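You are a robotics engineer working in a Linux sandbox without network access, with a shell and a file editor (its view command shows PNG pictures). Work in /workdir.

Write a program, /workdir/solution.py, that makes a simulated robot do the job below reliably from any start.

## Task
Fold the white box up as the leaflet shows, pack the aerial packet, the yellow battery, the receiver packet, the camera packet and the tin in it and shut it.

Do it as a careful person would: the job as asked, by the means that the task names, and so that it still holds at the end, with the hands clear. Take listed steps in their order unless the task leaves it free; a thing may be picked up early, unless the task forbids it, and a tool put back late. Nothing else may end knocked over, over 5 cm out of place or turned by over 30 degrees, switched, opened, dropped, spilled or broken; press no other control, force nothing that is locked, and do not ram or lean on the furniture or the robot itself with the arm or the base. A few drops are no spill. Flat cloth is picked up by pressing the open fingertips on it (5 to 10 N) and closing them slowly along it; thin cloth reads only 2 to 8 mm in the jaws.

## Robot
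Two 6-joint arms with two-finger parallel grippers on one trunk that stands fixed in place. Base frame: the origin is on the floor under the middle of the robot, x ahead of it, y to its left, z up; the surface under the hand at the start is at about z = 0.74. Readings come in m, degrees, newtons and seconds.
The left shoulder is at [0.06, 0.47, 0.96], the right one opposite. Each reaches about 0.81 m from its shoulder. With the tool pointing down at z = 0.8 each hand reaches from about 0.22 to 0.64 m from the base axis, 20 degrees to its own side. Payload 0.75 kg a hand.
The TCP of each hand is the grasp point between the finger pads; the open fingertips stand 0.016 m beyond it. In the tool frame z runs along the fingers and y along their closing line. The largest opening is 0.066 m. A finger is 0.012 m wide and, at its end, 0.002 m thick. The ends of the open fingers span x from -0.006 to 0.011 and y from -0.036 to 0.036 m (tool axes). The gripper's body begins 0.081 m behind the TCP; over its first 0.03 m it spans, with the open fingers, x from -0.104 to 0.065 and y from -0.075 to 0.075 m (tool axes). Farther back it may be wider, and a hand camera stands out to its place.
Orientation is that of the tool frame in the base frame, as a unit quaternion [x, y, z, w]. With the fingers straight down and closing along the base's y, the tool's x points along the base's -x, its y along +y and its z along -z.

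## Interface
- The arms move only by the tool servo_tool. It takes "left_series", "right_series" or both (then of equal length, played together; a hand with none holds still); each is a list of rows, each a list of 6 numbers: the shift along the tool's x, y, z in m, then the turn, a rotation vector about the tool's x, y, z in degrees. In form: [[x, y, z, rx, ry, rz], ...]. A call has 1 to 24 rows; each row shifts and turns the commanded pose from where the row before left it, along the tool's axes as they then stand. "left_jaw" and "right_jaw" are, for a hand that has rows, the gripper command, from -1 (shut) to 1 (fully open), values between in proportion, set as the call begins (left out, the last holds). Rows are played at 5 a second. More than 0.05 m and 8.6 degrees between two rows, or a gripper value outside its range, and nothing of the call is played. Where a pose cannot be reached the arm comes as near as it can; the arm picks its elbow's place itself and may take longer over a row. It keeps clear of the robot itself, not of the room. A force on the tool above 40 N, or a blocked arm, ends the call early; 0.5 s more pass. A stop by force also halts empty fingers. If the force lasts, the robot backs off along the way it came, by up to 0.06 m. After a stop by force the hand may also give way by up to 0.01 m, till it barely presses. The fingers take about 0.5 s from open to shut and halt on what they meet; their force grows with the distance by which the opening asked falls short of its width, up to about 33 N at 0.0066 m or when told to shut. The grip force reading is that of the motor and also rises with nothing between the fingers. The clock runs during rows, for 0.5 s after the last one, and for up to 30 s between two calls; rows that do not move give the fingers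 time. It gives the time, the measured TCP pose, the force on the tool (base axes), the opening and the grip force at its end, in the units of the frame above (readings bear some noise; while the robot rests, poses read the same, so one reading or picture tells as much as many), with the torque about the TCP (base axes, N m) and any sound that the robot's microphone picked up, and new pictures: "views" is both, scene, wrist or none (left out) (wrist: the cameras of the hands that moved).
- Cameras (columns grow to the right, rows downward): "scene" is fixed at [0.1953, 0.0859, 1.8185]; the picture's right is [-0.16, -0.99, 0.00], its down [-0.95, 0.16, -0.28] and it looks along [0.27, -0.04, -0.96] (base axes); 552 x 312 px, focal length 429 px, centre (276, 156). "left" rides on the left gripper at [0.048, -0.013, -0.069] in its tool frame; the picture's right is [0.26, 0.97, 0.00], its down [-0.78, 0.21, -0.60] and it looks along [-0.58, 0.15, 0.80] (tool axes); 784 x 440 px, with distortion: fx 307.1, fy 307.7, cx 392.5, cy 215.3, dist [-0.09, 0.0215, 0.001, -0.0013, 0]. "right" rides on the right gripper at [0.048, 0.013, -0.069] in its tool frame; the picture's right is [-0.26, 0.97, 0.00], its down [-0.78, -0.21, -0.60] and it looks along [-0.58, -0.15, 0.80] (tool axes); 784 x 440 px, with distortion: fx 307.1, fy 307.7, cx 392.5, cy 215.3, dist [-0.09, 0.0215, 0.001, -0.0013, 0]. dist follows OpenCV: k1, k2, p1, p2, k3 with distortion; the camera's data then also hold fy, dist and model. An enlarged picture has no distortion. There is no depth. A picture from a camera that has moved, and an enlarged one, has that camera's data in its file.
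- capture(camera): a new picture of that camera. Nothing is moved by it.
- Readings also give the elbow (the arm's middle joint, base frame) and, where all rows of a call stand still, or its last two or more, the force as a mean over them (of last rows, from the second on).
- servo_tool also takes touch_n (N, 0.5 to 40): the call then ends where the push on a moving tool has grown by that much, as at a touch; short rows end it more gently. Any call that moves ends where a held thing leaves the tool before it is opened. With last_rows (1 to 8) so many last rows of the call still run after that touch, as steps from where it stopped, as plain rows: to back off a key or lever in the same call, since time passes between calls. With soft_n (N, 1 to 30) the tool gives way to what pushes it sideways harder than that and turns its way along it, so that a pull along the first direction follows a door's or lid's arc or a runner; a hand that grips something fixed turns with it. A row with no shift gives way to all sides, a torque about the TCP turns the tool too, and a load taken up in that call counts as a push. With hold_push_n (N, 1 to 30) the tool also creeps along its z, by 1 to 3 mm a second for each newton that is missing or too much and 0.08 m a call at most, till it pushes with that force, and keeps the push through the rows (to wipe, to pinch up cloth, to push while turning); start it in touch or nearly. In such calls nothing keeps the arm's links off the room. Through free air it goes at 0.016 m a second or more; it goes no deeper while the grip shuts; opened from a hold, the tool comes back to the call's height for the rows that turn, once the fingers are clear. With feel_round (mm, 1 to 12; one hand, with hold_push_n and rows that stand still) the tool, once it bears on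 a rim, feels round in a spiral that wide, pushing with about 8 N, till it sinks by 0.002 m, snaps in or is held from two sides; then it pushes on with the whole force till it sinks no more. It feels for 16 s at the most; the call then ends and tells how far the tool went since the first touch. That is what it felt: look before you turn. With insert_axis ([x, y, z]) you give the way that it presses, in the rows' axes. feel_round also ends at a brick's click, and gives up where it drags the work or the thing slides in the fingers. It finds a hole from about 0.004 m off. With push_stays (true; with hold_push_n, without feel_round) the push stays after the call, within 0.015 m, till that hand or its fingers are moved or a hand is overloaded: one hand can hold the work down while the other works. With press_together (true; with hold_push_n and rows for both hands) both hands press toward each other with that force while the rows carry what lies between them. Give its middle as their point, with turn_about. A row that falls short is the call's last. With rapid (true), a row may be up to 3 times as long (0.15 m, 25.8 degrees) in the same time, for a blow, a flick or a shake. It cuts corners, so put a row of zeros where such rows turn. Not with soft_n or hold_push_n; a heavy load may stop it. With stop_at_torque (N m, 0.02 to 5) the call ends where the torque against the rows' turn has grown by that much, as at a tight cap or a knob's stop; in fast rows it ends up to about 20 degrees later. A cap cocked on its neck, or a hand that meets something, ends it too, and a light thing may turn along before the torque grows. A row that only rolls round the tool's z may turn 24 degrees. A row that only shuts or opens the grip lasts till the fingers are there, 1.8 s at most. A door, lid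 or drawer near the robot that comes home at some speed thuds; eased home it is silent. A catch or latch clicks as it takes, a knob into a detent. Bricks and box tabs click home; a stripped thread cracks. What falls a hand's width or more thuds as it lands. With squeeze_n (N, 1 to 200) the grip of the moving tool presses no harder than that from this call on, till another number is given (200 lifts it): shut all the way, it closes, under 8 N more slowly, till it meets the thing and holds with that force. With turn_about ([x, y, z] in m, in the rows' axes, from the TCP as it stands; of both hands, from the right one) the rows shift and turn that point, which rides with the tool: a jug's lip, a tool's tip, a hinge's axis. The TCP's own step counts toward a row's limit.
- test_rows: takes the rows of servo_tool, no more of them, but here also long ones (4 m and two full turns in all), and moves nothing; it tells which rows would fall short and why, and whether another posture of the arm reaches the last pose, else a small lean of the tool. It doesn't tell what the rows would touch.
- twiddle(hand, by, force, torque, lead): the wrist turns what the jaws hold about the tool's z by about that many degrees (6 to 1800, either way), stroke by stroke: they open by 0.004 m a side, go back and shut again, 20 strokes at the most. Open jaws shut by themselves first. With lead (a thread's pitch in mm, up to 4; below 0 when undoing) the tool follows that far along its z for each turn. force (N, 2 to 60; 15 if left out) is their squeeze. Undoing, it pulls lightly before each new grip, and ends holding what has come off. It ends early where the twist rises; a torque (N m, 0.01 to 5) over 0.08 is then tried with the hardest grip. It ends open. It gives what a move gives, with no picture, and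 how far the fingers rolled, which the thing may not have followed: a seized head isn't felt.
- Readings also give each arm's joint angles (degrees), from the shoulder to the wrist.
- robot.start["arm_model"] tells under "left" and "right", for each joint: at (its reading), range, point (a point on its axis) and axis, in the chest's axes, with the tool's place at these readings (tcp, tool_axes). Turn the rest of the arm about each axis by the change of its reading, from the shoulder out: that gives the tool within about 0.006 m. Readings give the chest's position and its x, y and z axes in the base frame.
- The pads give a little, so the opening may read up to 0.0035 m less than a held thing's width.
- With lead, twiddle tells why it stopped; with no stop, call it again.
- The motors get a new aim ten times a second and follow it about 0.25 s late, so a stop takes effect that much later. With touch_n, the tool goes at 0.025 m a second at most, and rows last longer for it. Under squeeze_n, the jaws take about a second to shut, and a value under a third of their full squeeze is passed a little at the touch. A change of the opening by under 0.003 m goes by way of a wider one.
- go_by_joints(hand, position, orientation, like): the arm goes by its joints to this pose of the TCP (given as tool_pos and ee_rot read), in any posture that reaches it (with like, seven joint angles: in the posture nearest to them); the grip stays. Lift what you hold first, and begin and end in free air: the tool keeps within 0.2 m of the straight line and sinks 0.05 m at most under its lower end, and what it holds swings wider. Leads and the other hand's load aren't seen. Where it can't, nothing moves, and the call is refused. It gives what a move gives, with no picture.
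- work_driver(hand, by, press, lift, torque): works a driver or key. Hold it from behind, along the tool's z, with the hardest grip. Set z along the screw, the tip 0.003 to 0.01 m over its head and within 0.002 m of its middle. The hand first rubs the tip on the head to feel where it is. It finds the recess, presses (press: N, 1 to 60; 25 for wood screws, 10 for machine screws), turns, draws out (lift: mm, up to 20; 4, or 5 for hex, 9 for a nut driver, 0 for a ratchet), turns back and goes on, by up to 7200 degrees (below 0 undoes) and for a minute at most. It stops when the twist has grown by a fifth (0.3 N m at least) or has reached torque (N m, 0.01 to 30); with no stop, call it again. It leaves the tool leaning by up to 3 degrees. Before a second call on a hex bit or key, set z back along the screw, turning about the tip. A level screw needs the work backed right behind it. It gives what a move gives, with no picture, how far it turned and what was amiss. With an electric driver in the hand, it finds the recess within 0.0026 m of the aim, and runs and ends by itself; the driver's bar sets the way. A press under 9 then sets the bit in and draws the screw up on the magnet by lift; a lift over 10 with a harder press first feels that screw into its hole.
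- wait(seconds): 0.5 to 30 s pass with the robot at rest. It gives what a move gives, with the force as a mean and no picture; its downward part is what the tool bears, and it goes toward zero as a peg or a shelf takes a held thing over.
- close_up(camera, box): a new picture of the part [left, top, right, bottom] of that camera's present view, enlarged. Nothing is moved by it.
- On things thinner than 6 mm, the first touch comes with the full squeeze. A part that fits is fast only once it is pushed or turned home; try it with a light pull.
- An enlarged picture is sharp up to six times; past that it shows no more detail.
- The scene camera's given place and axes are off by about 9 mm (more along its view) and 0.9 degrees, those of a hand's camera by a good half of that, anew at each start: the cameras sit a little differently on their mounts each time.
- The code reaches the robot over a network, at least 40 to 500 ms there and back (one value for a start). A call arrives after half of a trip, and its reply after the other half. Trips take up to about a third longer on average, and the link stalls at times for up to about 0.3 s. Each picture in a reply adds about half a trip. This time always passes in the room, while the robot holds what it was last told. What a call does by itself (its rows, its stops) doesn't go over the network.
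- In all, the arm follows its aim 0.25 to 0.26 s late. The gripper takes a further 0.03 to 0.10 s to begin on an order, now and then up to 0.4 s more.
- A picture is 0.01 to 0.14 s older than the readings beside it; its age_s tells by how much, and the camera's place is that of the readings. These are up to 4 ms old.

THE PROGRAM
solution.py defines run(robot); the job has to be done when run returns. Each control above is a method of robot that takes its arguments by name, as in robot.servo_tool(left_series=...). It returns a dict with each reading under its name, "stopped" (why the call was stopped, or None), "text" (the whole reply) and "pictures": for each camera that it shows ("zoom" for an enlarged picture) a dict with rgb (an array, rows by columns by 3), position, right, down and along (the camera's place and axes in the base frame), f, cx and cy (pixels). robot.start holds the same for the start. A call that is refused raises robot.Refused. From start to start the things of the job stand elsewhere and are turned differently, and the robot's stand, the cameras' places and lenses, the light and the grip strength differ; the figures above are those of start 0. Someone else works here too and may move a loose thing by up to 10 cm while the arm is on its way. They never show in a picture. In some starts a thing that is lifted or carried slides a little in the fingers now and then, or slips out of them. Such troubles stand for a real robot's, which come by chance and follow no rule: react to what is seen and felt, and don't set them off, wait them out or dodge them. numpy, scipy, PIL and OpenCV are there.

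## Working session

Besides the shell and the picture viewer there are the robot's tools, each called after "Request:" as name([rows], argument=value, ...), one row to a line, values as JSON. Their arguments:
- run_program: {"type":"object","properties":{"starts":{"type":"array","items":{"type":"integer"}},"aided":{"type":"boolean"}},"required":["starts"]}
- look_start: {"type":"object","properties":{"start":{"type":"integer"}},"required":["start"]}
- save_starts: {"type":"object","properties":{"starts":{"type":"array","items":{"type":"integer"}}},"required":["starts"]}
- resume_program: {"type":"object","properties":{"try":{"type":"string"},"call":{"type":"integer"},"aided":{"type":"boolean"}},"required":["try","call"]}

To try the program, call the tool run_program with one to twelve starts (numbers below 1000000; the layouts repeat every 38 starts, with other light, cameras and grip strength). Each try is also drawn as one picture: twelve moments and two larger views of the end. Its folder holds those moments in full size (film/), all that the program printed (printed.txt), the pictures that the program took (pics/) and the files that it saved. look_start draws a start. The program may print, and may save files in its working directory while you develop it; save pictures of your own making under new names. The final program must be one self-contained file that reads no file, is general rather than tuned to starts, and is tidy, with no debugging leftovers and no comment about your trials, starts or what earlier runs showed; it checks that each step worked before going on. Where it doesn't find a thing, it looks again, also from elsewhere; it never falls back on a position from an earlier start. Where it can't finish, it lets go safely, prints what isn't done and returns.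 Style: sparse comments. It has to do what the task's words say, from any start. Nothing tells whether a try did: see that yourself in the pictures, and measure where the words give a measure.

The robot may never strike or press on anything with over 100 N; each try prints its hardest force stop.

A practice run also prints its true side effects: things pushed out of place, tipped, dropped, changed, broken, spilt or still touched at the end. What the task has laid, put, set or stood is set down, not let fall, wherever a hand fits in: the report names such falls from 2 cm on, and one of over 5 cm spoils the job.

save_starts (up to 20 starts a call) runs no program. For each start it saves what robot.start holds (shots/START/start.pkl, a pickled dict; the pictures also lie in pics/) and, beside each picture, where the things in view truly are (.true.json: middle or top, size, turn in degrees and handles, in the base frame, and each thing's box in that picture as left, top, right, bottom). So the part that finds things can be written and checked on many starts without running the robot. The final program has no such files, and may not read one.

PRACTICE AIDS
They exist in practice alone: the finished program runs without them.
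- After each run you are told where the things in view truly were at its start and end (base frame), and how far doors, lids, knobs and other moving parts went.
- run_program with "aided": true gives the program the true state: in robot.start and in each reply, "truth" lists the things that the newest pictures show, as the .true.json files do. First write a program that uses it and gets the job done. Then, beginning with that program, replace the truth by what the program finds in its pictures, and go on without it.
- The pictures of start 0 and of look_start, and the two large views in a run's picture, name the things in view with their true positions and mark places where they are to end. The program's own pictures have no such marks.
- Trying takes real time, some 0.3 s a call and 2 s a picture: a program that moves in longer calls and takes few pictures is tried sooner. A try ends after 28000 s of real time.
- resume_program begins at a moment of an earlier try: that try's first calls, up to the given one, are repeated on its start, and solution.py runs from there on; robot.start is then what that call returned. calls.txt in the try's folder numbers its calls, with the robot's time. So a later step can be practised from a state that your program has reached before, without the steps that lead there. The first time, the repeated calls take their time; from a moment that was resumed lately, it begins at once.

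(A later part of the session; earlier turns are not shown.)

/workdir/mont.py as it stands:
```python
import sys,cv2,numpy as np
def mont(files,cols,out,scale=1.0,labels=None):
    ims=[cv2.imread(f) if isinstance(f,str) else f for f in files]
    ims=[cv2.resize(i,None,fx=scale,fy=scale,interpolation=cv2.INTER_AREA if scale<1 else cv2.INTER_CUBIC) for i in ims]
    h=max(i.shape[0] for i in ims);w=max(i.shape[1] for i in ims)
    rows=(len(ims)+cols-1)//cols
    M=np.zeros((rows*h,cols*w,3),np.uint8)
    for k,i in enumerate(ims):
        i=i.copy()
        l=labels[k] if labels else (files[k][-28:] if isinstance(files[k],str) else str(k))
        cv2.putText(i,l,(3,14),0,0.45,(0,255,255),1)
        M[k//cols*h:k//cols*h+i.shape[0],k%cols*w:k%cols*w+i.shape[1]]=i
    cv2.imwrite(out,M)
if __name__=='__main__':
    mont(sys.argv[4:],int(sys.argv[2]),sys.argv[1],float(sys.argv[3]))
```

View /workdir/v/a.png

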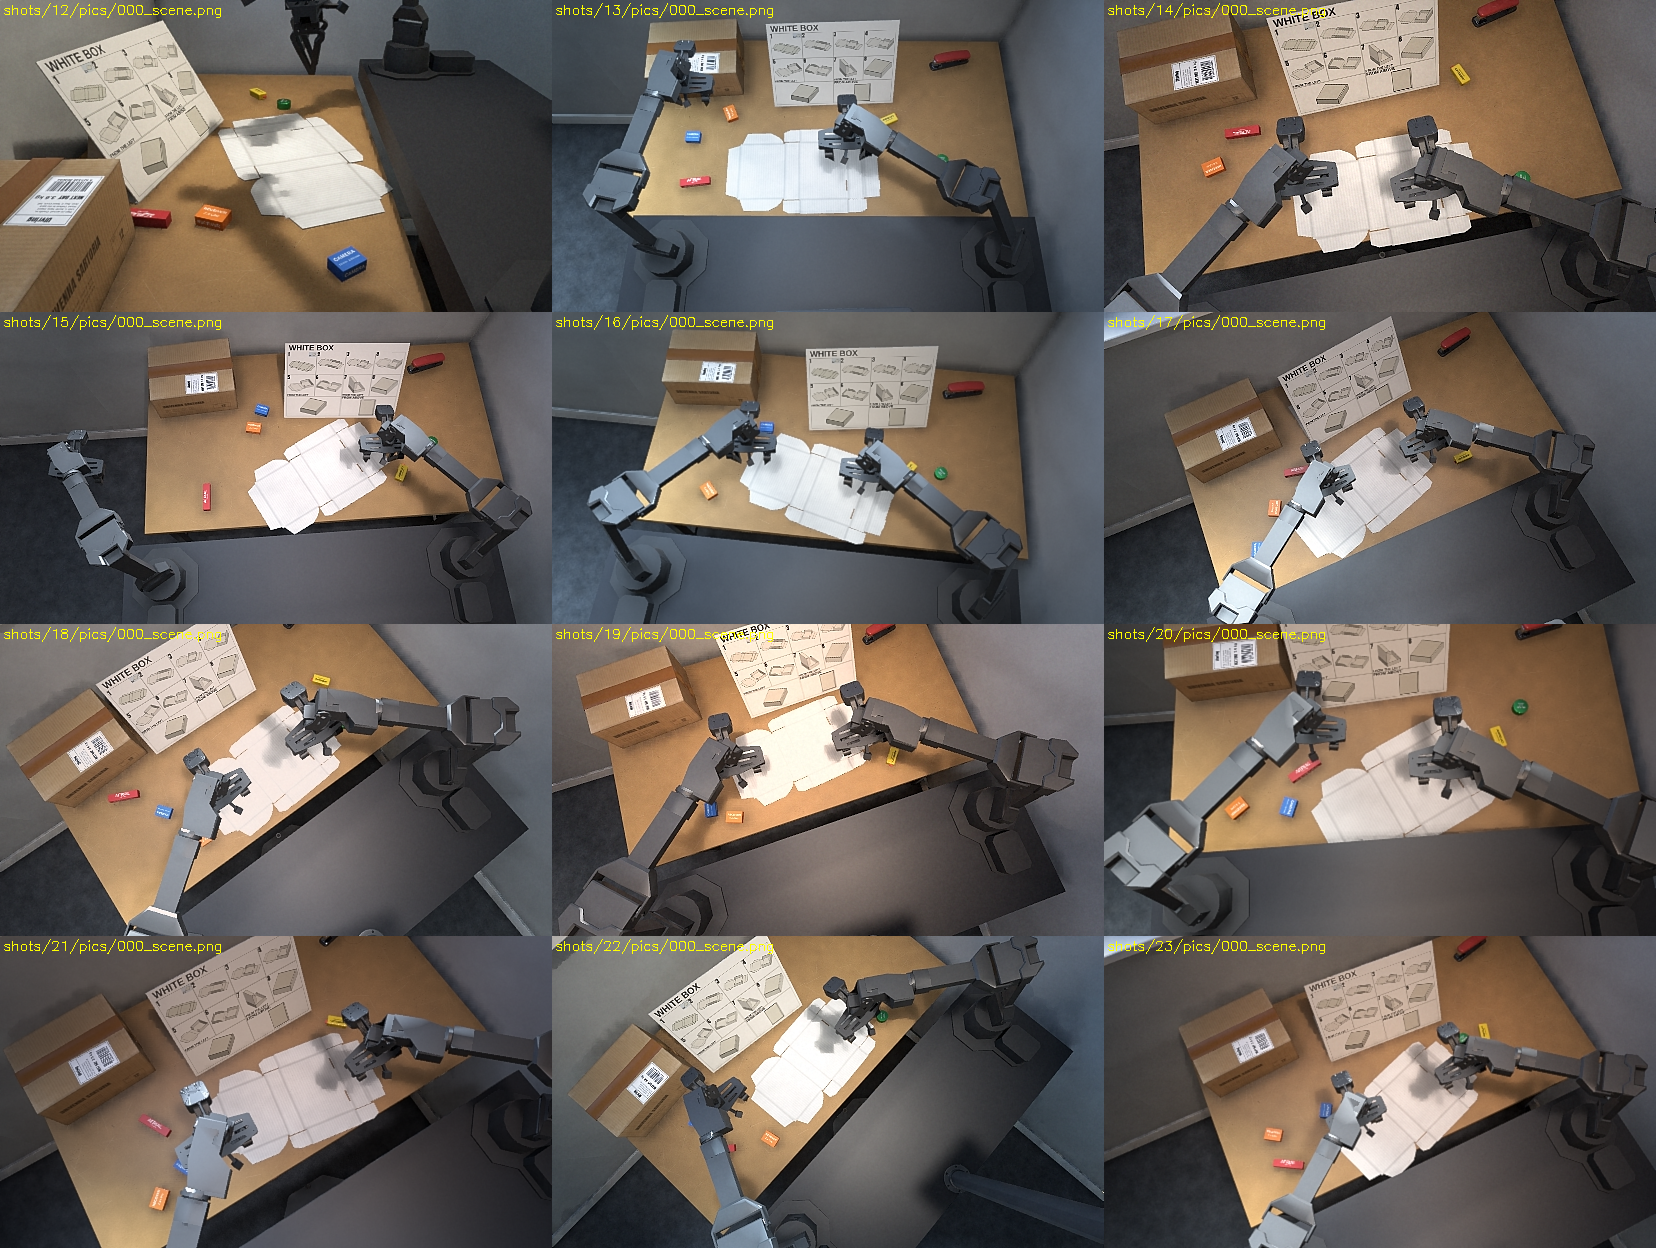

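View /workdir/v/b.png

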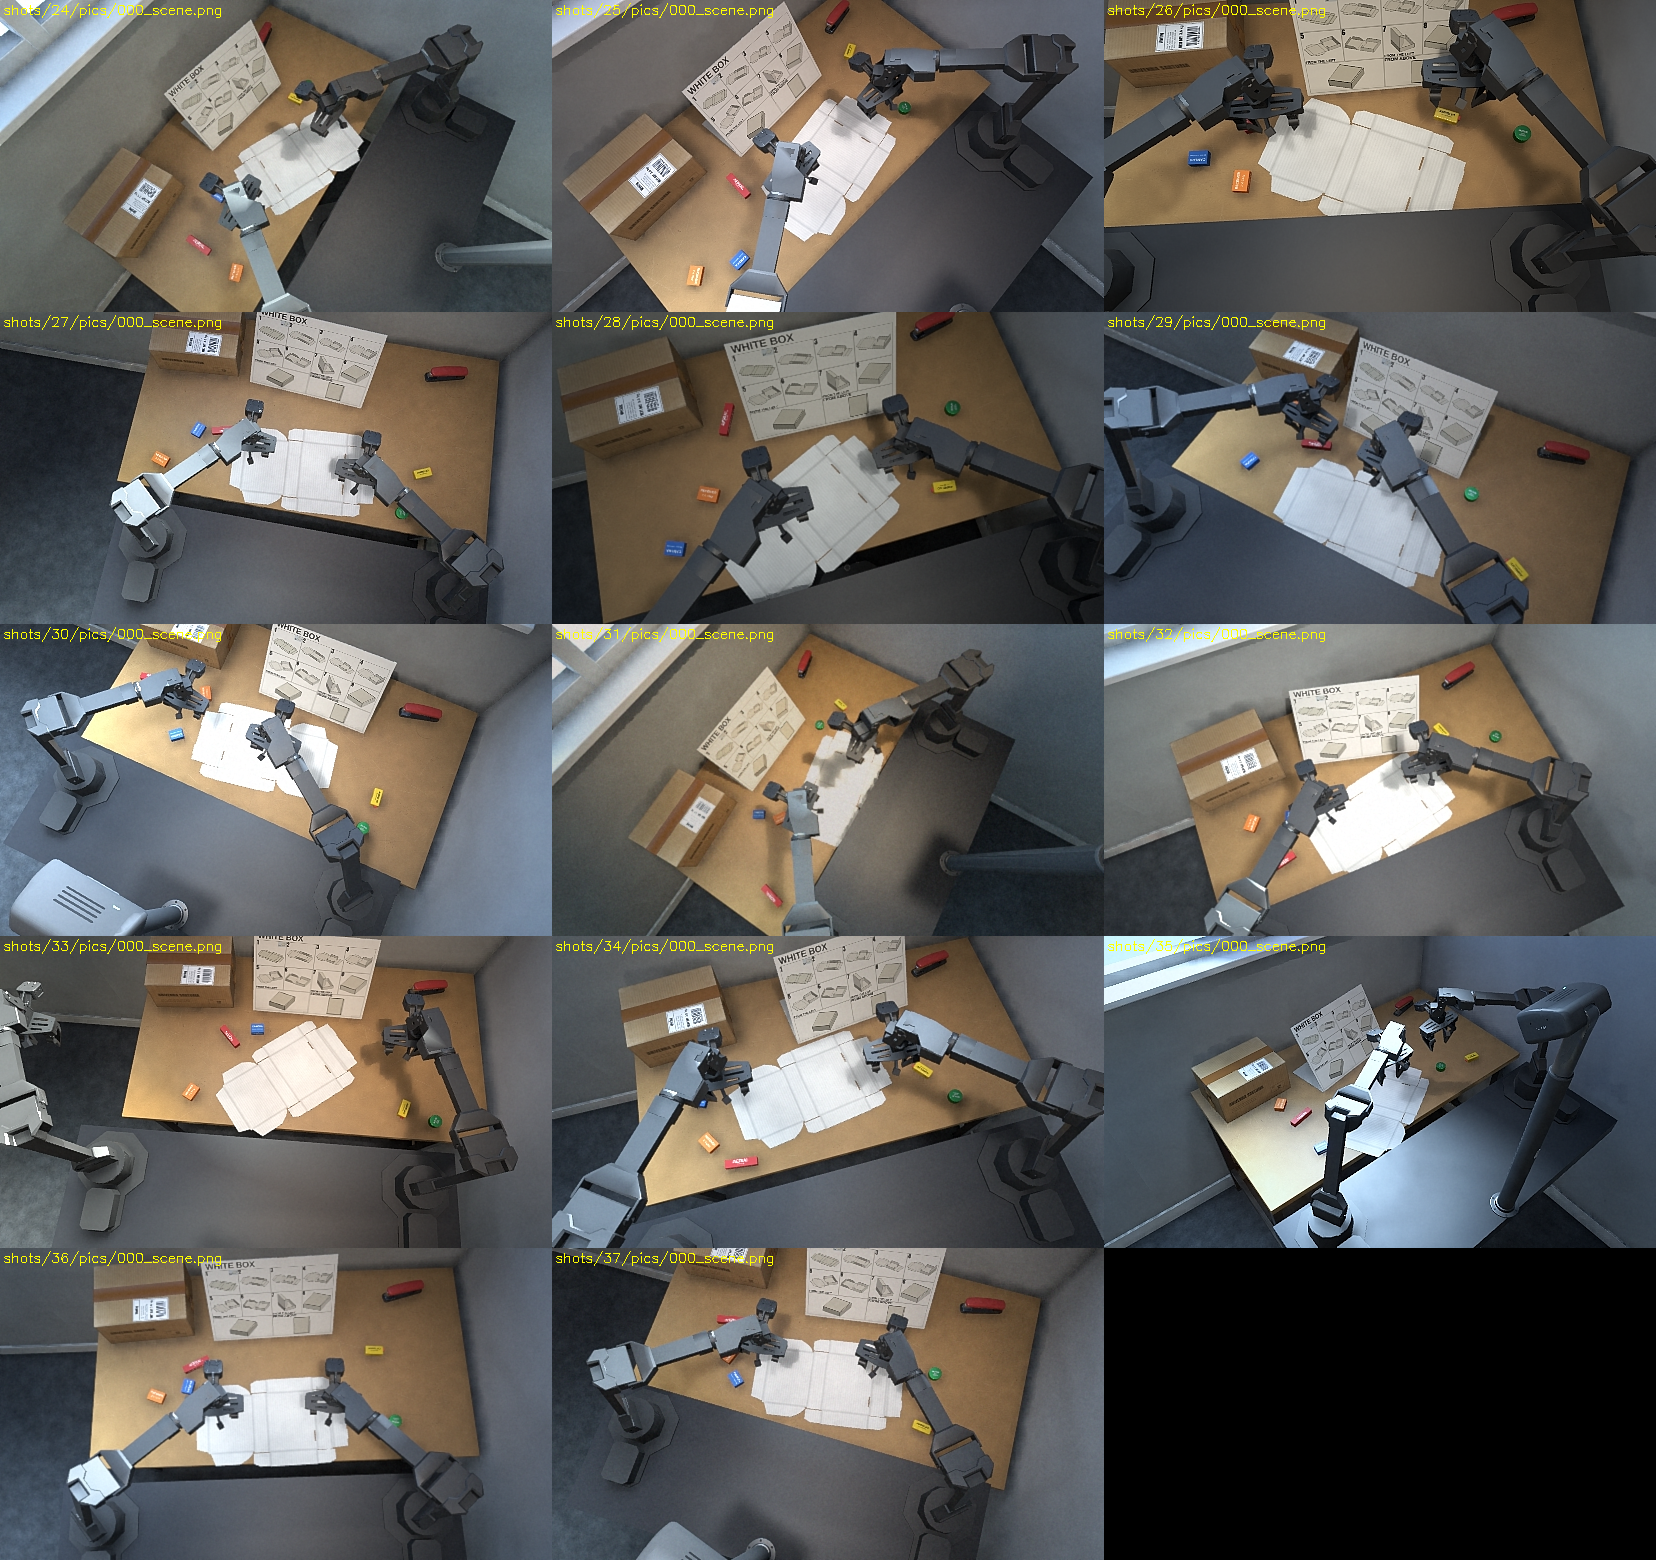

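```bash
cd /workdir; cat > solution.py <<'E'
import numpy as np, cv2, json
def run(robot):
    r=robot.servo_tool(left_series=[[0.01,0.04,-0.005,0,0,0]]*8,right_series=[[0,-0.045,-0.005,0,0,0]]*8,views='both')
    print(r['text'])
    print(json.dumps(r.get('truth')))
    for k,b in enumerate([[150,0,360,125],[165,95,385,235],[165,110,275,235],[255,100,385,230]]):
        r=robot.close_up(camera='scene',box=b)
        p=r['pictures']['zoom']
        print({a:(v.shape if a=='rgb' else v) for a,v in p.items()}, r['text'])
E
```

```text
(no output)
```

Request:
run_program(starts=[0], aided=true)

```text
start 0: the program ran to its end; ended at 5 s after 5 calls; force stops 0; side effects: none; picture: runs/003_start0/film.png
truly, at the start (base frame, m): white box middle [0.462, -0.034, 0.741], turned -1.0 degrees; aerial packet middle [0.364, 0.449, 0.751], turned 26.0 degrees; white box inside top [0.463, -0.032, 0.743], turned -1.0 degrees; yellow battery middle [0.47, -0.42, 0.75], turned 4.0 degrees; receiver packet middle [0.505, 0.443, 0.75], turned 167.0 degrees; camera packet middle [0.335, 0.306, 0.751], turned -78.0 degrees; tin middle [0.592, -0.32, 0.751], turned -103.0 degrees; white box lid flap middle [0.466, 0.268, 0.741], turned to 0.0 degrees (shut 90.0, open 0.0); white box lid middle [0.465, 0.172, 0.741], turned to 0.0 degrees (shut 90.0, open 0.0); white box left front ear middle [0.336, -0.14, 0.741], turned to -0.0 degrees (shut 90.0, open 0.0); white box left side middle [0.337, -0.032, 0.741], turned to 0.0 degrees (shut 90.0, open 0.0); white box left lid wing middle [0.35, 0.177, 0.741], turned to 0.0 degrees (shut 90.0, open 0.0); white box right lid wing middle [0.581, 0.174, 0.741], turned to 0.0 degrees (shut 90.0, open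 0.0); white box front wall middle [0.461, -0.14, 0.741], turned to -0.0 degrees (shut 90.0, open 0.0); white box wall top middle [0.461, -0.167, 0.741], turned to -0.0 degrees (shut 90.0, open 0.0); white box inner wall middle [0.46, -0.194, 0.741], turned to -0.0 degrees (shut 90.0, open 0.0)
truly, at the end (base frame, m): white box middle [0.462, -0.034, 0.741], turned -1.0 degrees; aerial packet middle [0.364, 0.449, 0.751], turned 26.0 degrees; white box inside top [0.463, -0.032, 0.743], turned -1.0 degrees; yellow battery middle [0.47, -0.42, 0.75], turned 4.0 degrees; receiver packet middle [0.505, 0.443, 0.75], turned 167.0 degrees; camera packet middle [0.335, 0.306, 0.751], turned -78.0 degrees; tin middle [0.592, -0.32, 0.751], turned -103.0 degrees; white box inner wall middle [0.46, -0.194, 0.741], turned to -0.0 degrees (shut 90.0, open 0.0); white box wall top middle [0.461, -0.167, 0.741], turned to -0.0 degrees (shut 90.0, open 0.0); white box lid flap middle [0.466, 0.268, 0.741], turned to 0.0 degrees (shut 90.0, open 0.0); white box left front ear middle [0.336, -0.14, 0.741], turned to -0.0 degrees (shut 90.0, open 0.0)
truly, parts that move: white box lid flap turns from 90 (shut) to 0 (open) degrees: 0 at the start, 0 to 0 on the way, 0 at the end; white box lid turns from 90 (shut) to 0 (open) degrees: 0 at the start, 0 to 0 on the way, 0 at the end; white box left front ear turns from 90 (shut) to 0 (open) degrees: -0 at the start, -0 to -0 on the way, -0 at the end; white box left side turns from 90 (shut) to 0 (open) degrees: 0 at the start, 0 to 0 on the way, 0 at the end; white box left lid wing turns from 90 (shut) to 0 (open) degrees: 0 at the start, 0 to 0 on the way, 0 at the end; white box right lid wing turns from 90 (shut) to 0 (open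) degrees: 0 at the start, 0 to 0 on the way, 0 at the end; white box front wall turns from 90 (shut) to 0 (open) degrees: -0 at the start, -0 to -0 on the way, -0 at the end; white box wall top turns from 90 (shut) to 0 (open) degrees: -0 at the start, -0 to -0 on the way, -0 at the end
p_z": [0.74, 0.761]}, {"name": "receiver packet", "centre": [0.505, 0.443, 0.75], "size": [0.054, 0.038, 0.02], "yaw": 167.0, "tilt": 0, "foot_top_z": [0.74, 0.76]}, {"name": "camera packet", "centre": [0.335, 0.306, 0.751], "size": [0.048, 0.036, 0.022], "yaw": -78.0, "tilt": 0, "foot_top_z": [0.74, 0.762]}, {"name": "tin", "centre": [0.592, -0.32, 0.751], "size": [0.043, 0.043, 0.022], "yaw": -103.0, "tilt": 0, "foot_top_z": [0.74, 0.762]}, {"name": "white box inner wall", "centre": [0.46, -0.194, 0.741], "handles": [[0.46, -0.21, 0.741]], "moves": "turns", "axis": [-1.0, 0.01, 0.0], "pivot": [0.461, -0.17, 0.741], "now": -0.0, "shut_open": [90.0, 0.0]}, {"name": "white box wall top", "centre": [0.461, -0.167, 0.741], "moves": "turns", "axis": [-1.0, 0.01, 0.0], "pivot": [0.461, -0.164, 0.741], "now": -0.0, "shut_open": [90.0, 0.0]}, {"name": "white box lid flap", "centre": [0.466, 0.268, 0.741], "handles": [[0.466, 0.281, 0.741]], "moves": "turns", "axis": [1.0, -0.01, 0.0], "pivot": [0.466, 0.249, 0.741], "now": 0.0, "shut_open": [90.0, 0.0]}, {"name": "white box left front ear", "centre": [0.336, -0.14, 0.741], "handles": [[0.345, -0.163, 0.741]], "moves": "turns", "axis": [-1.0, 0.01, 0.0], "pivot": [0.335, -0.111, 0.741], "now": -0.0, "shut_open": [90.0, 0.0]}]
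{'position': array([0.1953, 0.0859, 1.8185]), 'right': array([-0.1627, -0.9867,  0.    ]), 'down': array([-0.9486,  0.1564, -0.2752]), 'along': array([ 0.2716, -0.0448, -0.9614]), 'f': 1069.8, 'cx': 328.4, 'cy': 389.4, 'age_s': 0.123, 'rgb': (312, 552, 3)} 2.50 times; it has an f, cx and cy of its own
{'position': array([0.1953, 0.0859, 1.8185]), 'right': array([-0.1627, -0.9867,  0.    ]), 'down': array([-0.9486,  0.1564, -0.2752]), 'along': array([ 0.2716, -0.0448, -0.9614]), 'f': 955.2, 'cx': 278.2, 'cy': 135.9, 'age_s': 0.098, 'rgb': (312, 552, 3)} 2.23 times; it has an f, cx and cy of its own
{'position': array([0.1953, 0.0859, 1.8185]), 'right': array([-0.1627, -0.9867,  0.    ]), 'down': array([-0.9486,  0.1564, -0.2752]), 'along': array([ 0.2716, -0.0448, -0.9614]), 'f': 1069.8, 'cx': 415.8, 'cy': 114.8, 'age_s': 0.126, 'rgb': (312, 552, 3)} 2.50 times; it has an f, cx and cy of its own
{'position': array([0.1953, 0.0859, 1.8185]), 'right': array([-0.1627, -0.9867,  0.    ]), 'down': array([-0.9486,  0.1564, -0.2752]), 'along': array([ 0.2716, -0.0448, -0.9614]), 'f': 1028.7, 'cx': 170.4, 'cy': 134.4, 'age_s': 0.111, 'rgb': (312, 552, 3)} 2.40 times; it has an f, cx and cy of its own
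```

```bash
cd /workdir; ls -R runs/003_start0; cat runs/003_start0/calls.txt | cut -c1-300; head -20 runs/003_start0/printed.txt | cut -c1-200; python3 mont.py v/a.png 2 1.6 runs/003_start0/pics/*zoom*.png
```

```text
runs/003_start0:
calls.txt
film
film.png
pics
printed.txt
solution.py

runs/003_start0/film:
00_0s.png
01_0s.png
02_0s.png
03_2s.png
04_2s.png
05_2s.png
06_2s.png
07_2s.png
08_2s.png
09_5s.png
10_5s.png
11_5s.png

runs/003_start0/pics:
000_left.json
000_left.png
000_right.json
000_right.png
000_scene.json
000_scene.png
001_left.json
001_left.png
001_right.json
001_right.png
001_scene.json
001_scene.png
002_zoom.json
002_zoom.png
003_zoom.json
003_zoom.png
004_zoom.json
004_zoom.png
005_zoom.json
005_zoom.png
1 2.3 s servo_tool
2 3.2 s close_up
3 3.6 s close_up
4 4.1 s close_up
5 4.5 s close_up
t: 2.3
left_tool_pos: [0.3808, 0.6002, 1.0101]
left_ee_rot: [0.002, 1.0, -0.008, -0.014]
left_ft_force: [-0.4, 0.5, -2.0]
left_moment: [0.05, -0.12, 0.01]
left_width: 0.066
left_grasp_force: 0.1
left_joint angles: [-22.2, -0.5, 0.0, 100.2, 0.2, 82.1, -22.4]
left_elbow: [0.113, 0.4908, 1.261]
right_tool_pos: [0.3444, -0.4503, 1.0501]
right_ee_rot: [-0.002, 1.0, 0.002, -0.006]
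right_ft_force: [4.8, 0.7, 1.2]
right_moment: [-0.03, -0.16, 0.01]
right_width: 0.066
right_grasp_force: 0.1
right_joint angles: [3.8, -13.4, 0.0, 106.4, 0.2, 87.8, 3.6]
right_elbow: [0.0481, -0.471, 1.2661]
left joints allow a turn about the tool's z of: [150.0, -190.0]
right joints allow a turn about the tool's z of: [170.0, -170.0]
chest position: [-0.0001, 0.0, 0.9601]
```

View /workdir/v/a.png

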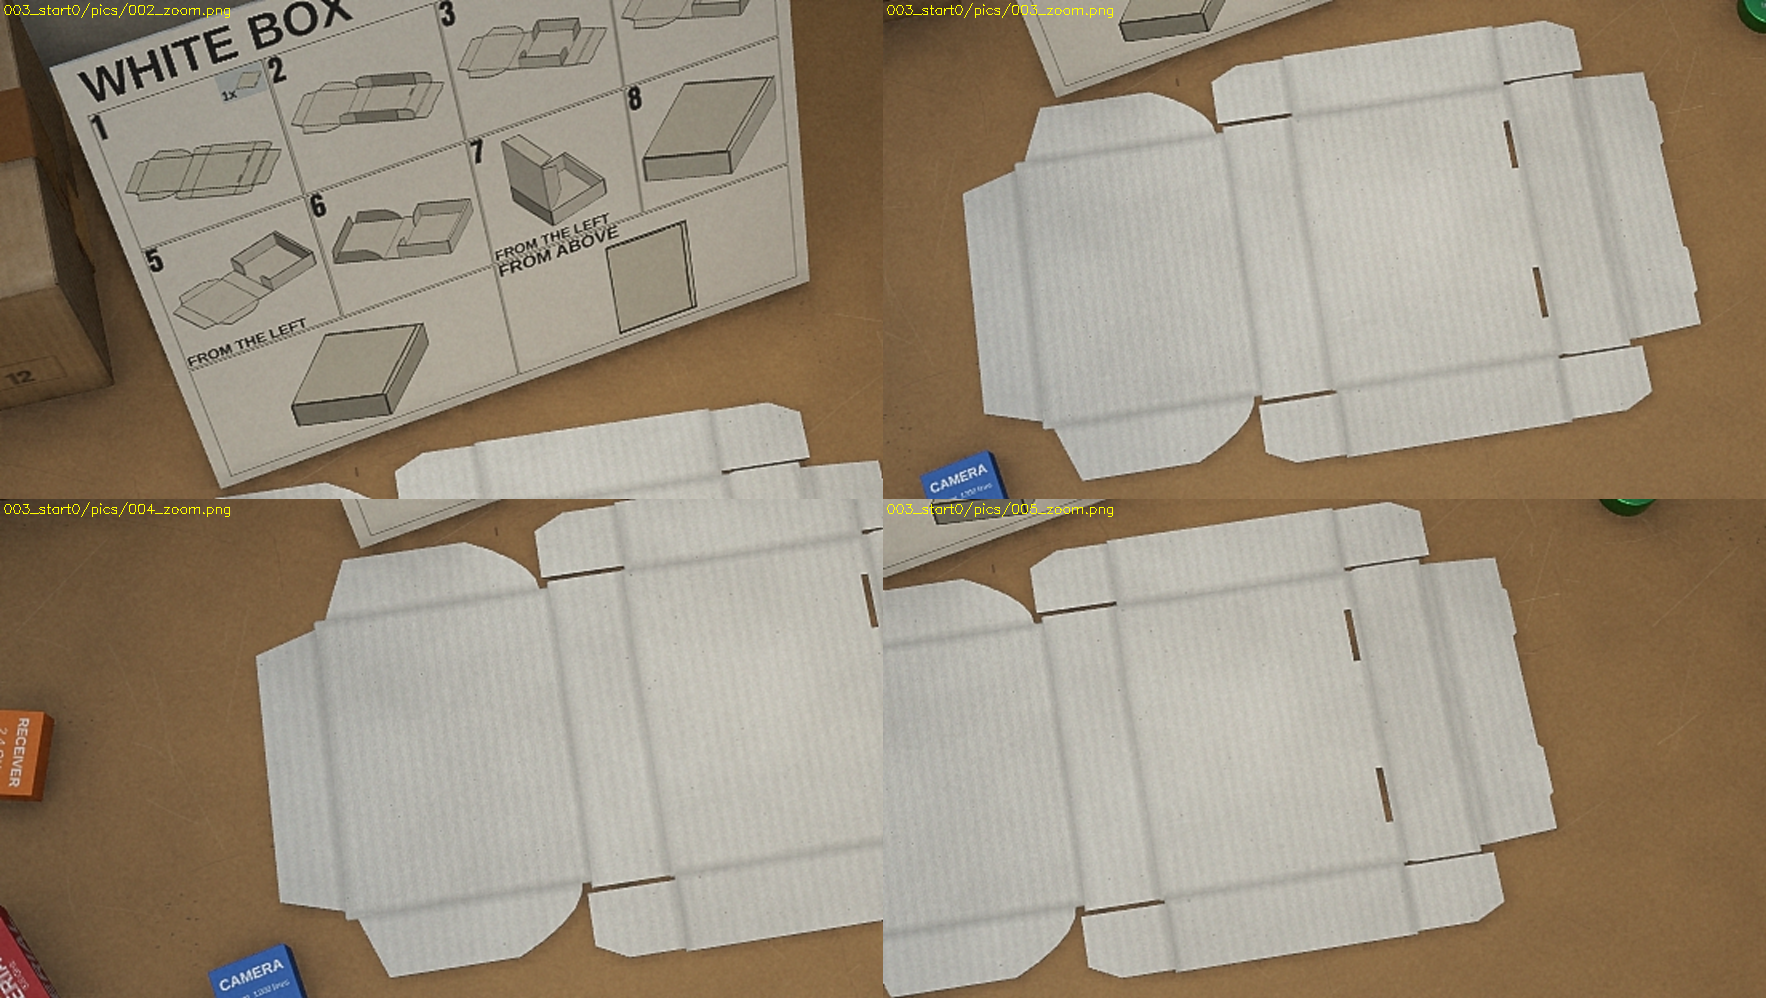

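```bash
cd /workdir; cat > solution.py <<'E'
import numpy as np, cv2, json
def run(robot):
    r=robot.servo_tool(left_series=[[0.01,0.04,-0.005,0,0,0]]*8,right_series=[[0,-0.045,-0.005,0,0,0]]*8,views='none')
    for (u,v) in [(205,68),(247,42),(288,20),(330,8),(218,108),(255,90),(295,70),(335,50)]:
        u=150+(u-150)*1.0; 
    for (x,y) in [(200,170),(365,105),(530,48),(690,10),(245,280),(402,230),(555,180),(708,125)]:
        u=(x/1.6-328.4)/1069.8*428.6+276; v=(y/1.6-389.4)/1069.8*428.6+156
        v=max(v,14)
        r=robot.close_up(camera='scene',box=[u-26,v-14,u+26,v+14])
    for u in (205,275,345):
        for v in (125,170,212):
            r=robot.close_up(camera='scene',box=[u-46,v-26,u+46,v+26])
E
```

```text
(no output)
```

Request:
run_program(starts=[0])

```text
start 0: the program ran to its end; ended at 11 s after 18 calls; force stops 0; side effects: none; picture: runs/004_start0/film.png
truly, at the start (base frame, m): white box middle [0.462, -0.034, 0.741], turned -1.0 degrees; aerial packet middle [0.364, 0.449, 0.751], turned 26.0 degrees; white box inside top [0.463, -0.032, 0.743], turned -1.0 degrees; yellow battery middle [0.47, -0.42, 0.75], turned 4.0 degrees; receiver packet middle [0.505, 0.443, 0.75], turned 167.0 degrees; camera packet middle [0.335, 0.306, 0.751], turned -78.0 degrees; tin middle [0.592, -0.32, 0.751], turned -103.0 degrees; white box lid flap middle [0.466, 0.268, 0.741], turned to 0.0 degrees (shut 90.0, open 0.0); white box lid middle [0.465, 0.172, 0.741], turned to 0.0 degrees (shut 90.0, open 0.0); white box left front ear middle [0.336, -0.14, 0.741], turned to -0.0 degrees (shut 90.0, open 0.0); white box left side middle [0.337, -0.032, 0.741], turned to 0.0 degrees (shut 90.0, open 0.0); white box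 left lid wing middle [0.35, 0.177, 0.741], turned to 0.0 degrees (shut 90.0, open 0.0); white box right lid wing middle [0.581, 0.174, 0.741], turned to 0.0 degrees (shut 90.0, open 0.0); white box front wall middle [0.461, -0.14, 0.741], turned to -0.0 degrees (shut 90.0, open 0.0); white box wall top middle [0.461, -0.167, 0.741], turned to -0.0 degrees (shut 90.0, open 0.0); white box inner wall middle [0.46, -0.194, 0.741], turned to -0.0 degrees (shut 90.0, open 0.0)
truly, at the end (base frame, m): white box middle [0.462, -0.034, 0.741], turned -1.0 degrees; aerial packet middle [0.364, 0.449, 0.751], turned 26.0 degrees; white box inside top [0.463, -0.032, 0.743], turned -1.0 degrees; yellow battery middle [0.47, -0.42, 0.75], turned 4.0 degrees; receiver packet middle [0.505, 0.443, 0.75], turned 167.0 degrees; camera packet middle [0.335, 0.306, 0.751], turned -78.0 degrees; tin middle [0.592, -0.32, 0.751], turned -103.0 degrees; white box inner wall middle [0.46, -0.194, 0.741], turned to -0.0 degrees (shut 90.0, open 0.0); white box wall top middle [0.461, -0.167, 0.741], turned to -0.0 degrees (shut 90.0, open 0.0); white box lid flap middle [0.466, 0.268, 0.741], turned to 0.0 degrees (shut 90.0, open 0.0); white box left front ear middle [0.336, -0.14, 0.741], turned to -0.0 degrees (shut 90.0, open 0.0)
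truly, parts that move: white box lid flap turns from 90 (shut) to 0 (open) degrees: 0 at the start, 0 to 0 on the way, 0 at the end; white box lid turns from 90 (shut) to 0 (open) degrees: 0 at the start, 0 to 0 on the way, 0 at the end; white box left front ear turns from 90 (shut) to 0 (open) degrees: -0 at the start, -0 to -0 on the way, -0 at the end; white box left side turns from 90 (shut) to 0 (open) degrees: 0 at the start, 0 to 0 on the way, 0 at the end; white box left lid wing turns from 90 (shut) to 0 (open) degrees: 0 at the start, 0 to 0 on the way, 0 at the end; white box right lid wing turns from 90 (shut) to 0 (open) degrees: 0 at the start, 0 to 0 on the way, 0 at the end; white box front wall turns from 90 (shut) to 0 (open) degrees: -0 at the start, -0 to -0 on the way, -0 at the end; white box wall top turns from 90 (shut) to 0 (open) degrees: -0 at the start, -0 to -0 on the way, -0 at the end
```

```bash
cd /workdir; python3 mont.py v/a.png 3 1 runs/004_start0/pics/00[2-9]_zoom*.png
cat > ortho.py <<'E'
import numpy as np,cv2,json,glob
def load(f):
    c=json.load(open(f[:-4]+'.json')); c['rgb']=cv2.imread(f); return c
def proj(c,P):
    d=P-np.array(c['position']); z=d@np.array(c['along']); x=d@np.array(c['right'])/z; y=d@np.array(c['down'])/z
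    if 'dist' in c:
        k1,k2,p1,p2,k3=c['dist']; r=x*x+y*y; g=1+k1*r+k2*r*r
        x,y=x*g+2*p1*x*y+p2*(r+2*x*x),y*g+p1*(r+2*y*y)+2*p2*x*y
    return np.stack([c['cx']+c['f']*x,c['cy']+c.get('fy',c['f'])*y],-1)
if __name__=='__main__':
    s=3200
    Y,X=np.meshgrid(0.31-np.arange(int(.56*s))/s,0.63-np.arange(int(.33*s))/s)
    P=np.stack([X,Y,X*0+0.743],-1)
    out=np.zeros(X.shape+(3,),np.uint8)
    for f in ['runs/003_start0/pics/003_zoom.png']+sorted(glob.glob('runs/004_start0/pics/01*_zoom.png')):
        c=load(f); uv=proj(c,P).astype(np.float32)-0.5
        im=cv2.remap(c['rgb'],uv[...,0],uv[...,1],cv2.INTER_LINEAR)
        m=(uv[...,0]>2)&(uv[...,0]<549)&(uv[...,1]>2)&(uv[...,1]<309)
        out[m]=im[m]
    cv2.imwrite('v/ortho0.png',out)
E
python3 ortho.py
```

```text
(no output)
```

View /workdir/v/a.png

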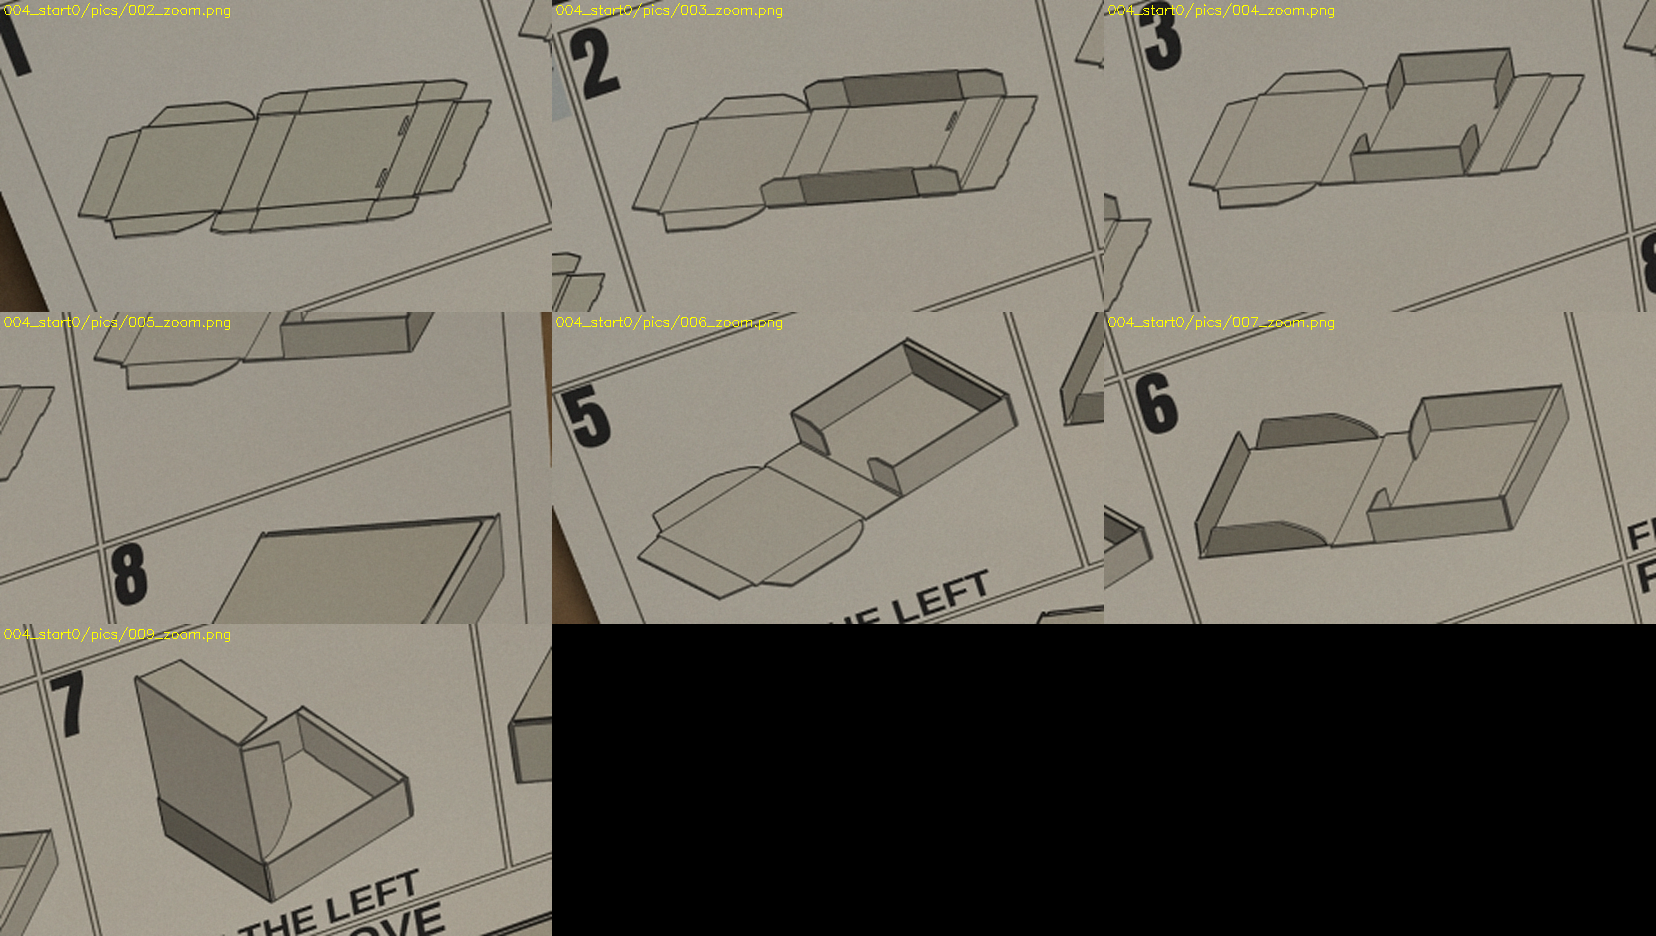

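View /workdir/v/ortho0.png

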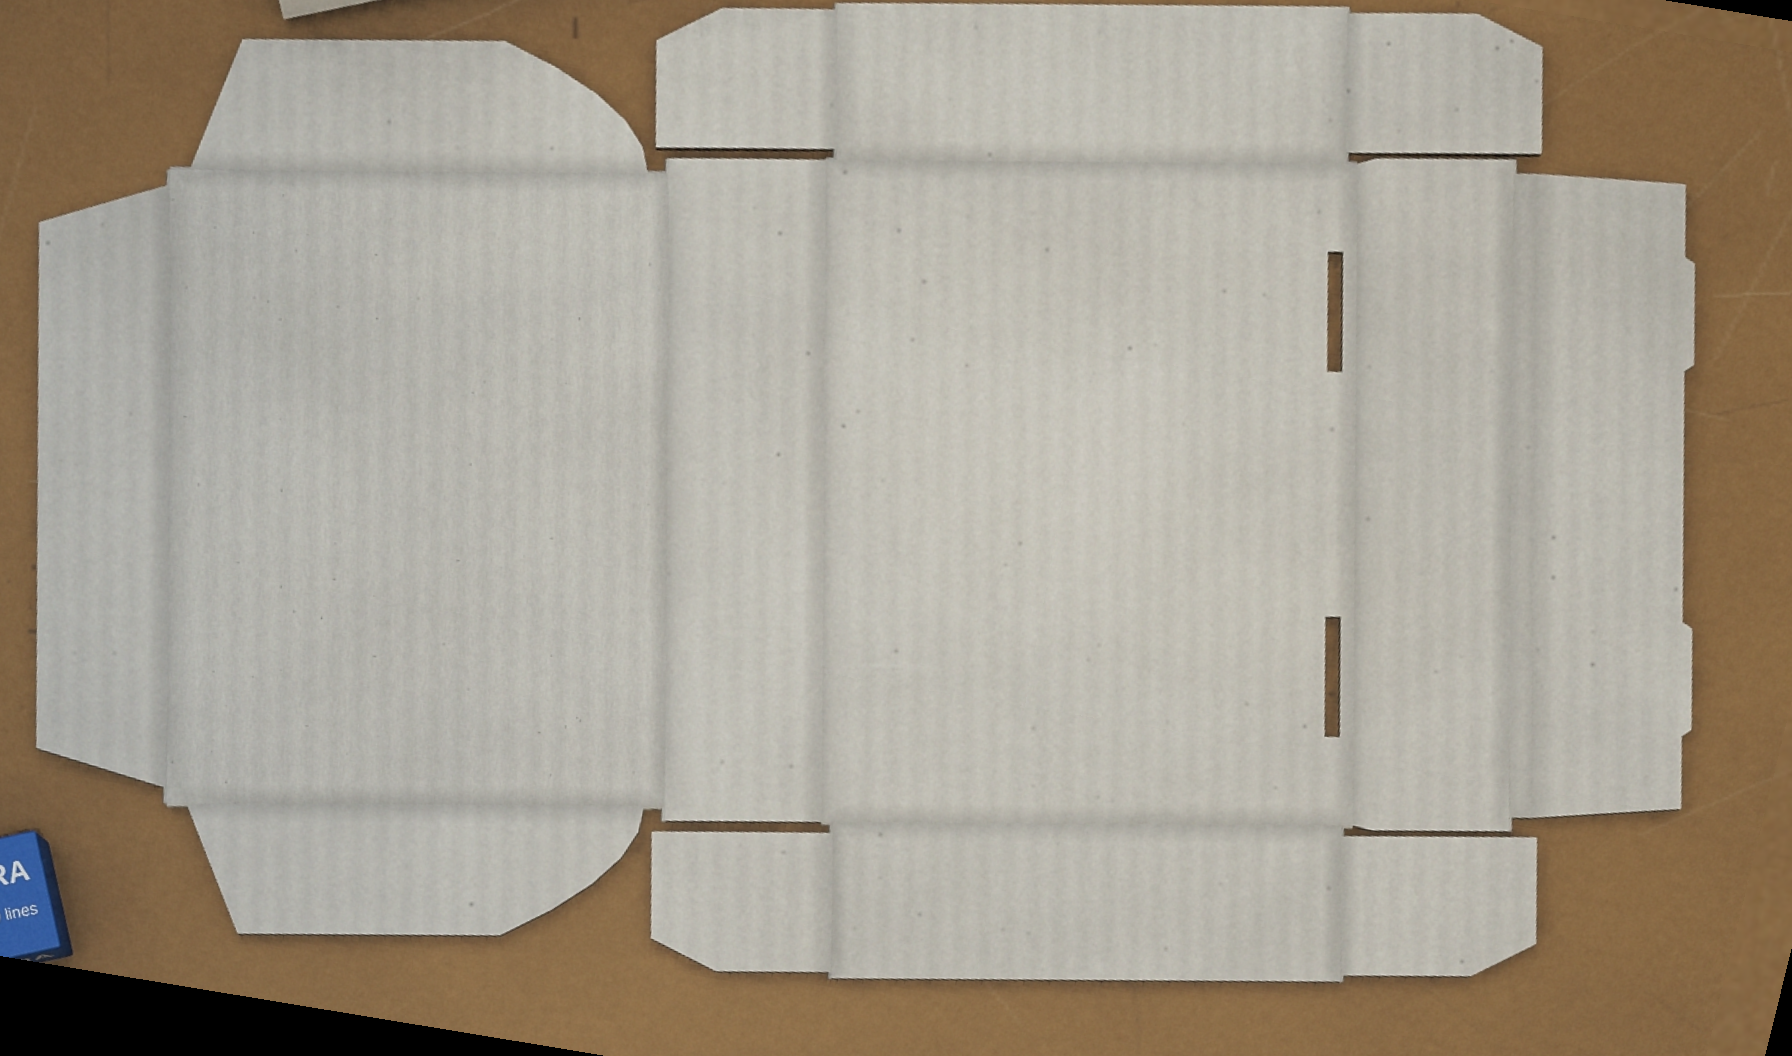

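```bash
cd /workdir; python3 -c "import mujoco" ; python3 -c "import matplotlib"; python3 -c "import numba"; which gcc g++ cc; python3 -c "import cv2,scipy,numpy;print(cv2.__version__,scipy.__version__,numpy.__version__)"
python3 - <<'E'
import pickle,numpy as np
from scipy.spatial.transform import Rotation as Ro
for s in (0,15,33):
  d=pickle.load(open(f'/workdir/shots/{s}/start.pkl','rb'))
  for h in ('left','right'):
    m=d['arm_model'][h]
    pts=np.array(m['point']);ax=np.array(m['axis']);q=np.radians(m['at'])
    R=np.eye(3);t=np.zeros(3);P=[];A=[]
    for i in range(7):
        p=R@pts[i]+t;a=R@ax[i];P.append(p);A.append(a)
        r=Ro.from_rotvec(-q[i]*a).as_matrix()
        R=r@R;t=r@(t-p)+p
    print(h,np.round(P,4).tolist(),np.round(A,3).tolist(),np.round(R@m['tcp']+t,4),np.round(R@np.array(m['tool_axes']).T,3).T.tolist())
E
```

```text
4.12.0 1.16.1 2.3.5
left [[0.06, 0.47, -0.048], [0.06, 0.47, 0.0], [0.06, 0.47, 0.0], [0.1196, 0.47, 0.3], [0.1196, 0.4699, 0.4999], [0.1195, 0.47, 0.6], [0.1195, 0.47, 0.7047]] [[0.0, 0.0, -1.0], [-0.0, 1.0, 0.0], [0.0, 0.0, 0.0], [-0.0, 1.0, -0.0], [-0.0, 0.0, -1.0], [-0.0, 1.0, 0.0], [-0.0, 0.0, -1.0]] [0.1195 0.47   0.7997] [[1.0, -0.001, 0.001], [0.001, 1.0, 0.0], [-0.001, -0.0, 1.0]]
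right [[0.06, -0.47, -0.0481], [0.06, -0.47, 0.0], [0.06, -0.47, 0.0], [0.1195, -0.47, 0.3], [0.1195, -0.47, 0.5], [0.1195, -0.47, 0.6], [0.1196, -0.47, 0.7049]] [[0.0, 0.0, 1.0], [0.0, 1.0, 0.0], [0.0, 0.0, 0.0], [0.0, 1.0, -0.0], [0.0, -0.0, 1.0], [0.0, 1.0, 0.0], [0.0, -0.0, 1.0]] [ 0.1196 -0.47    0.7999] [[1.0, 0.001, 0.001], [-0.001, 1.0, 0.0], [-0.001, -0.0, 1.0]]
left [[0.06, 0.47, -0.0481], [0.06, 0.47, 0.0], [0.06, 0.47, 0.0], [0.1195, 0.47, 0.3], [0.1195, 0.47, 0.5], [0.1195, 0.47, 0.5999], [0.1195, 0.47, 0.7047]] [[0.0, 0.0, -1.0], [-0.0, 1.0, 0.0], [0.0, 0.0, 0.0], [-0.0, 1.0, -0.0], [-0.0, 0.0, -1.0], [0.0, 1.0, 0.0], [-0.0, 0.0, -1.0]] [0.1194 0.4699 0.7997] [[1.0, -0.001, 0.001], [0.001, 1.0, 0.0], [-0.001, -0.0, 1.0]]
right [[0.06, -0.47, -0.048], [0.06, -0.47, 0.0], [0.06, -0.47, 0.0], [0.1195, -0.47, 0.3], [0.1195, -0.47, 0.5], [0.1196, -0.47, 0.6], [0.1195, -0.47, 0.7047]] [[0.0, 0.0, 1.0], [-0.0, 1.0, 0.0], [0.0, 0.0, 0.0], [-0.0, 1.0, 0.0], [-0.0, -0.0, 1.0], [-0.0, 1.0, 0.0], [0.0, -0.0, 1.0]] [ 0.1194 -0.47    0.7997] [[1.0, 0.001, 0.001], [-0.001, 1.0, 0.0], [-0.001, -0.0, 1.0]]
left [[0.06, 0.47, -0.0481], [0.06, 0.47, -0.0], [0.06, 0.47, -0.0], [0.1196, 0.47, 0.3], [0.1196, 0.47, 0.5], [0.1196, 0.47, 0.6], [0.1196, 0.4701, 0.7046]] [[0.0, 0.0, -1.0], [0.0, 1.0, 0.0], [0.0, 0.0, 0.0], [0.0, 1.0, -0.0], [-0.0, -0.0, -1.0], [0.0, 1.0, -0.0], [-0.0, -0.0, -1.0]] [0.1195 0.47   0.7997] [[1.0, -0.001, 0.001], [0.001, 1.0, 0.0], [-0.001, 0.0, 1.0]]
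right [[0.06, -0.47, -0.048], [0.06, -0.47, 0.0], [0.06, -0.47, -0.0], [0.1195, -0.47, 0.3], [0.1194, -0.47, 0.4999], [0.1195, -0.47, 0.6], [0.1195, -0.47, 0.7047]] [[0.0, 0.0, 1.0], [-0.0, 1.0, 0.0], [0.0, 0.0, 0.0], [-0.0, 1.0, 0.0], [-0.0, -0.0, 1.0], [-0.0, 1.0, 0.0], [-0.0, 0.0, 1.0]] [ 0.1194 -0.47    0.7997] [[1.0, 0.001, 0.001], [-0.001, 1.0, -0.0], [-0.001, 0.0, 1.0]]Traceback (most recent call last):
  File "<string>", line 1, in <module>
    import matplotlib
ModuleNotFoundError: No module named 'matplotlib'
Traceback (most recent call last):
  File "<string>", line 1, in <module>
    import numba
ModuleNotFoundError: No module named 'numba'
which: no gcc in (/usr/local/sbin:/usr/local/bin:/usr/sbin:/usr/bin:/sbin:/bin)
which: no g++ in (/usr/local/sbin:/usr/local/bin:/usr/sbin:/usr/bin:/sbin:/bin)
which: no cc in (/usr/local/sbin:/usr/local/bin:/usr/sbin:/usr/bin:/sbin:/bin)
```

```bash
cd /workdir; python3 -c "import mujoco;print(mujoco.__version__, hasattr(mujoco,'MjModel'))"
```

```text
3.10.0 True
```

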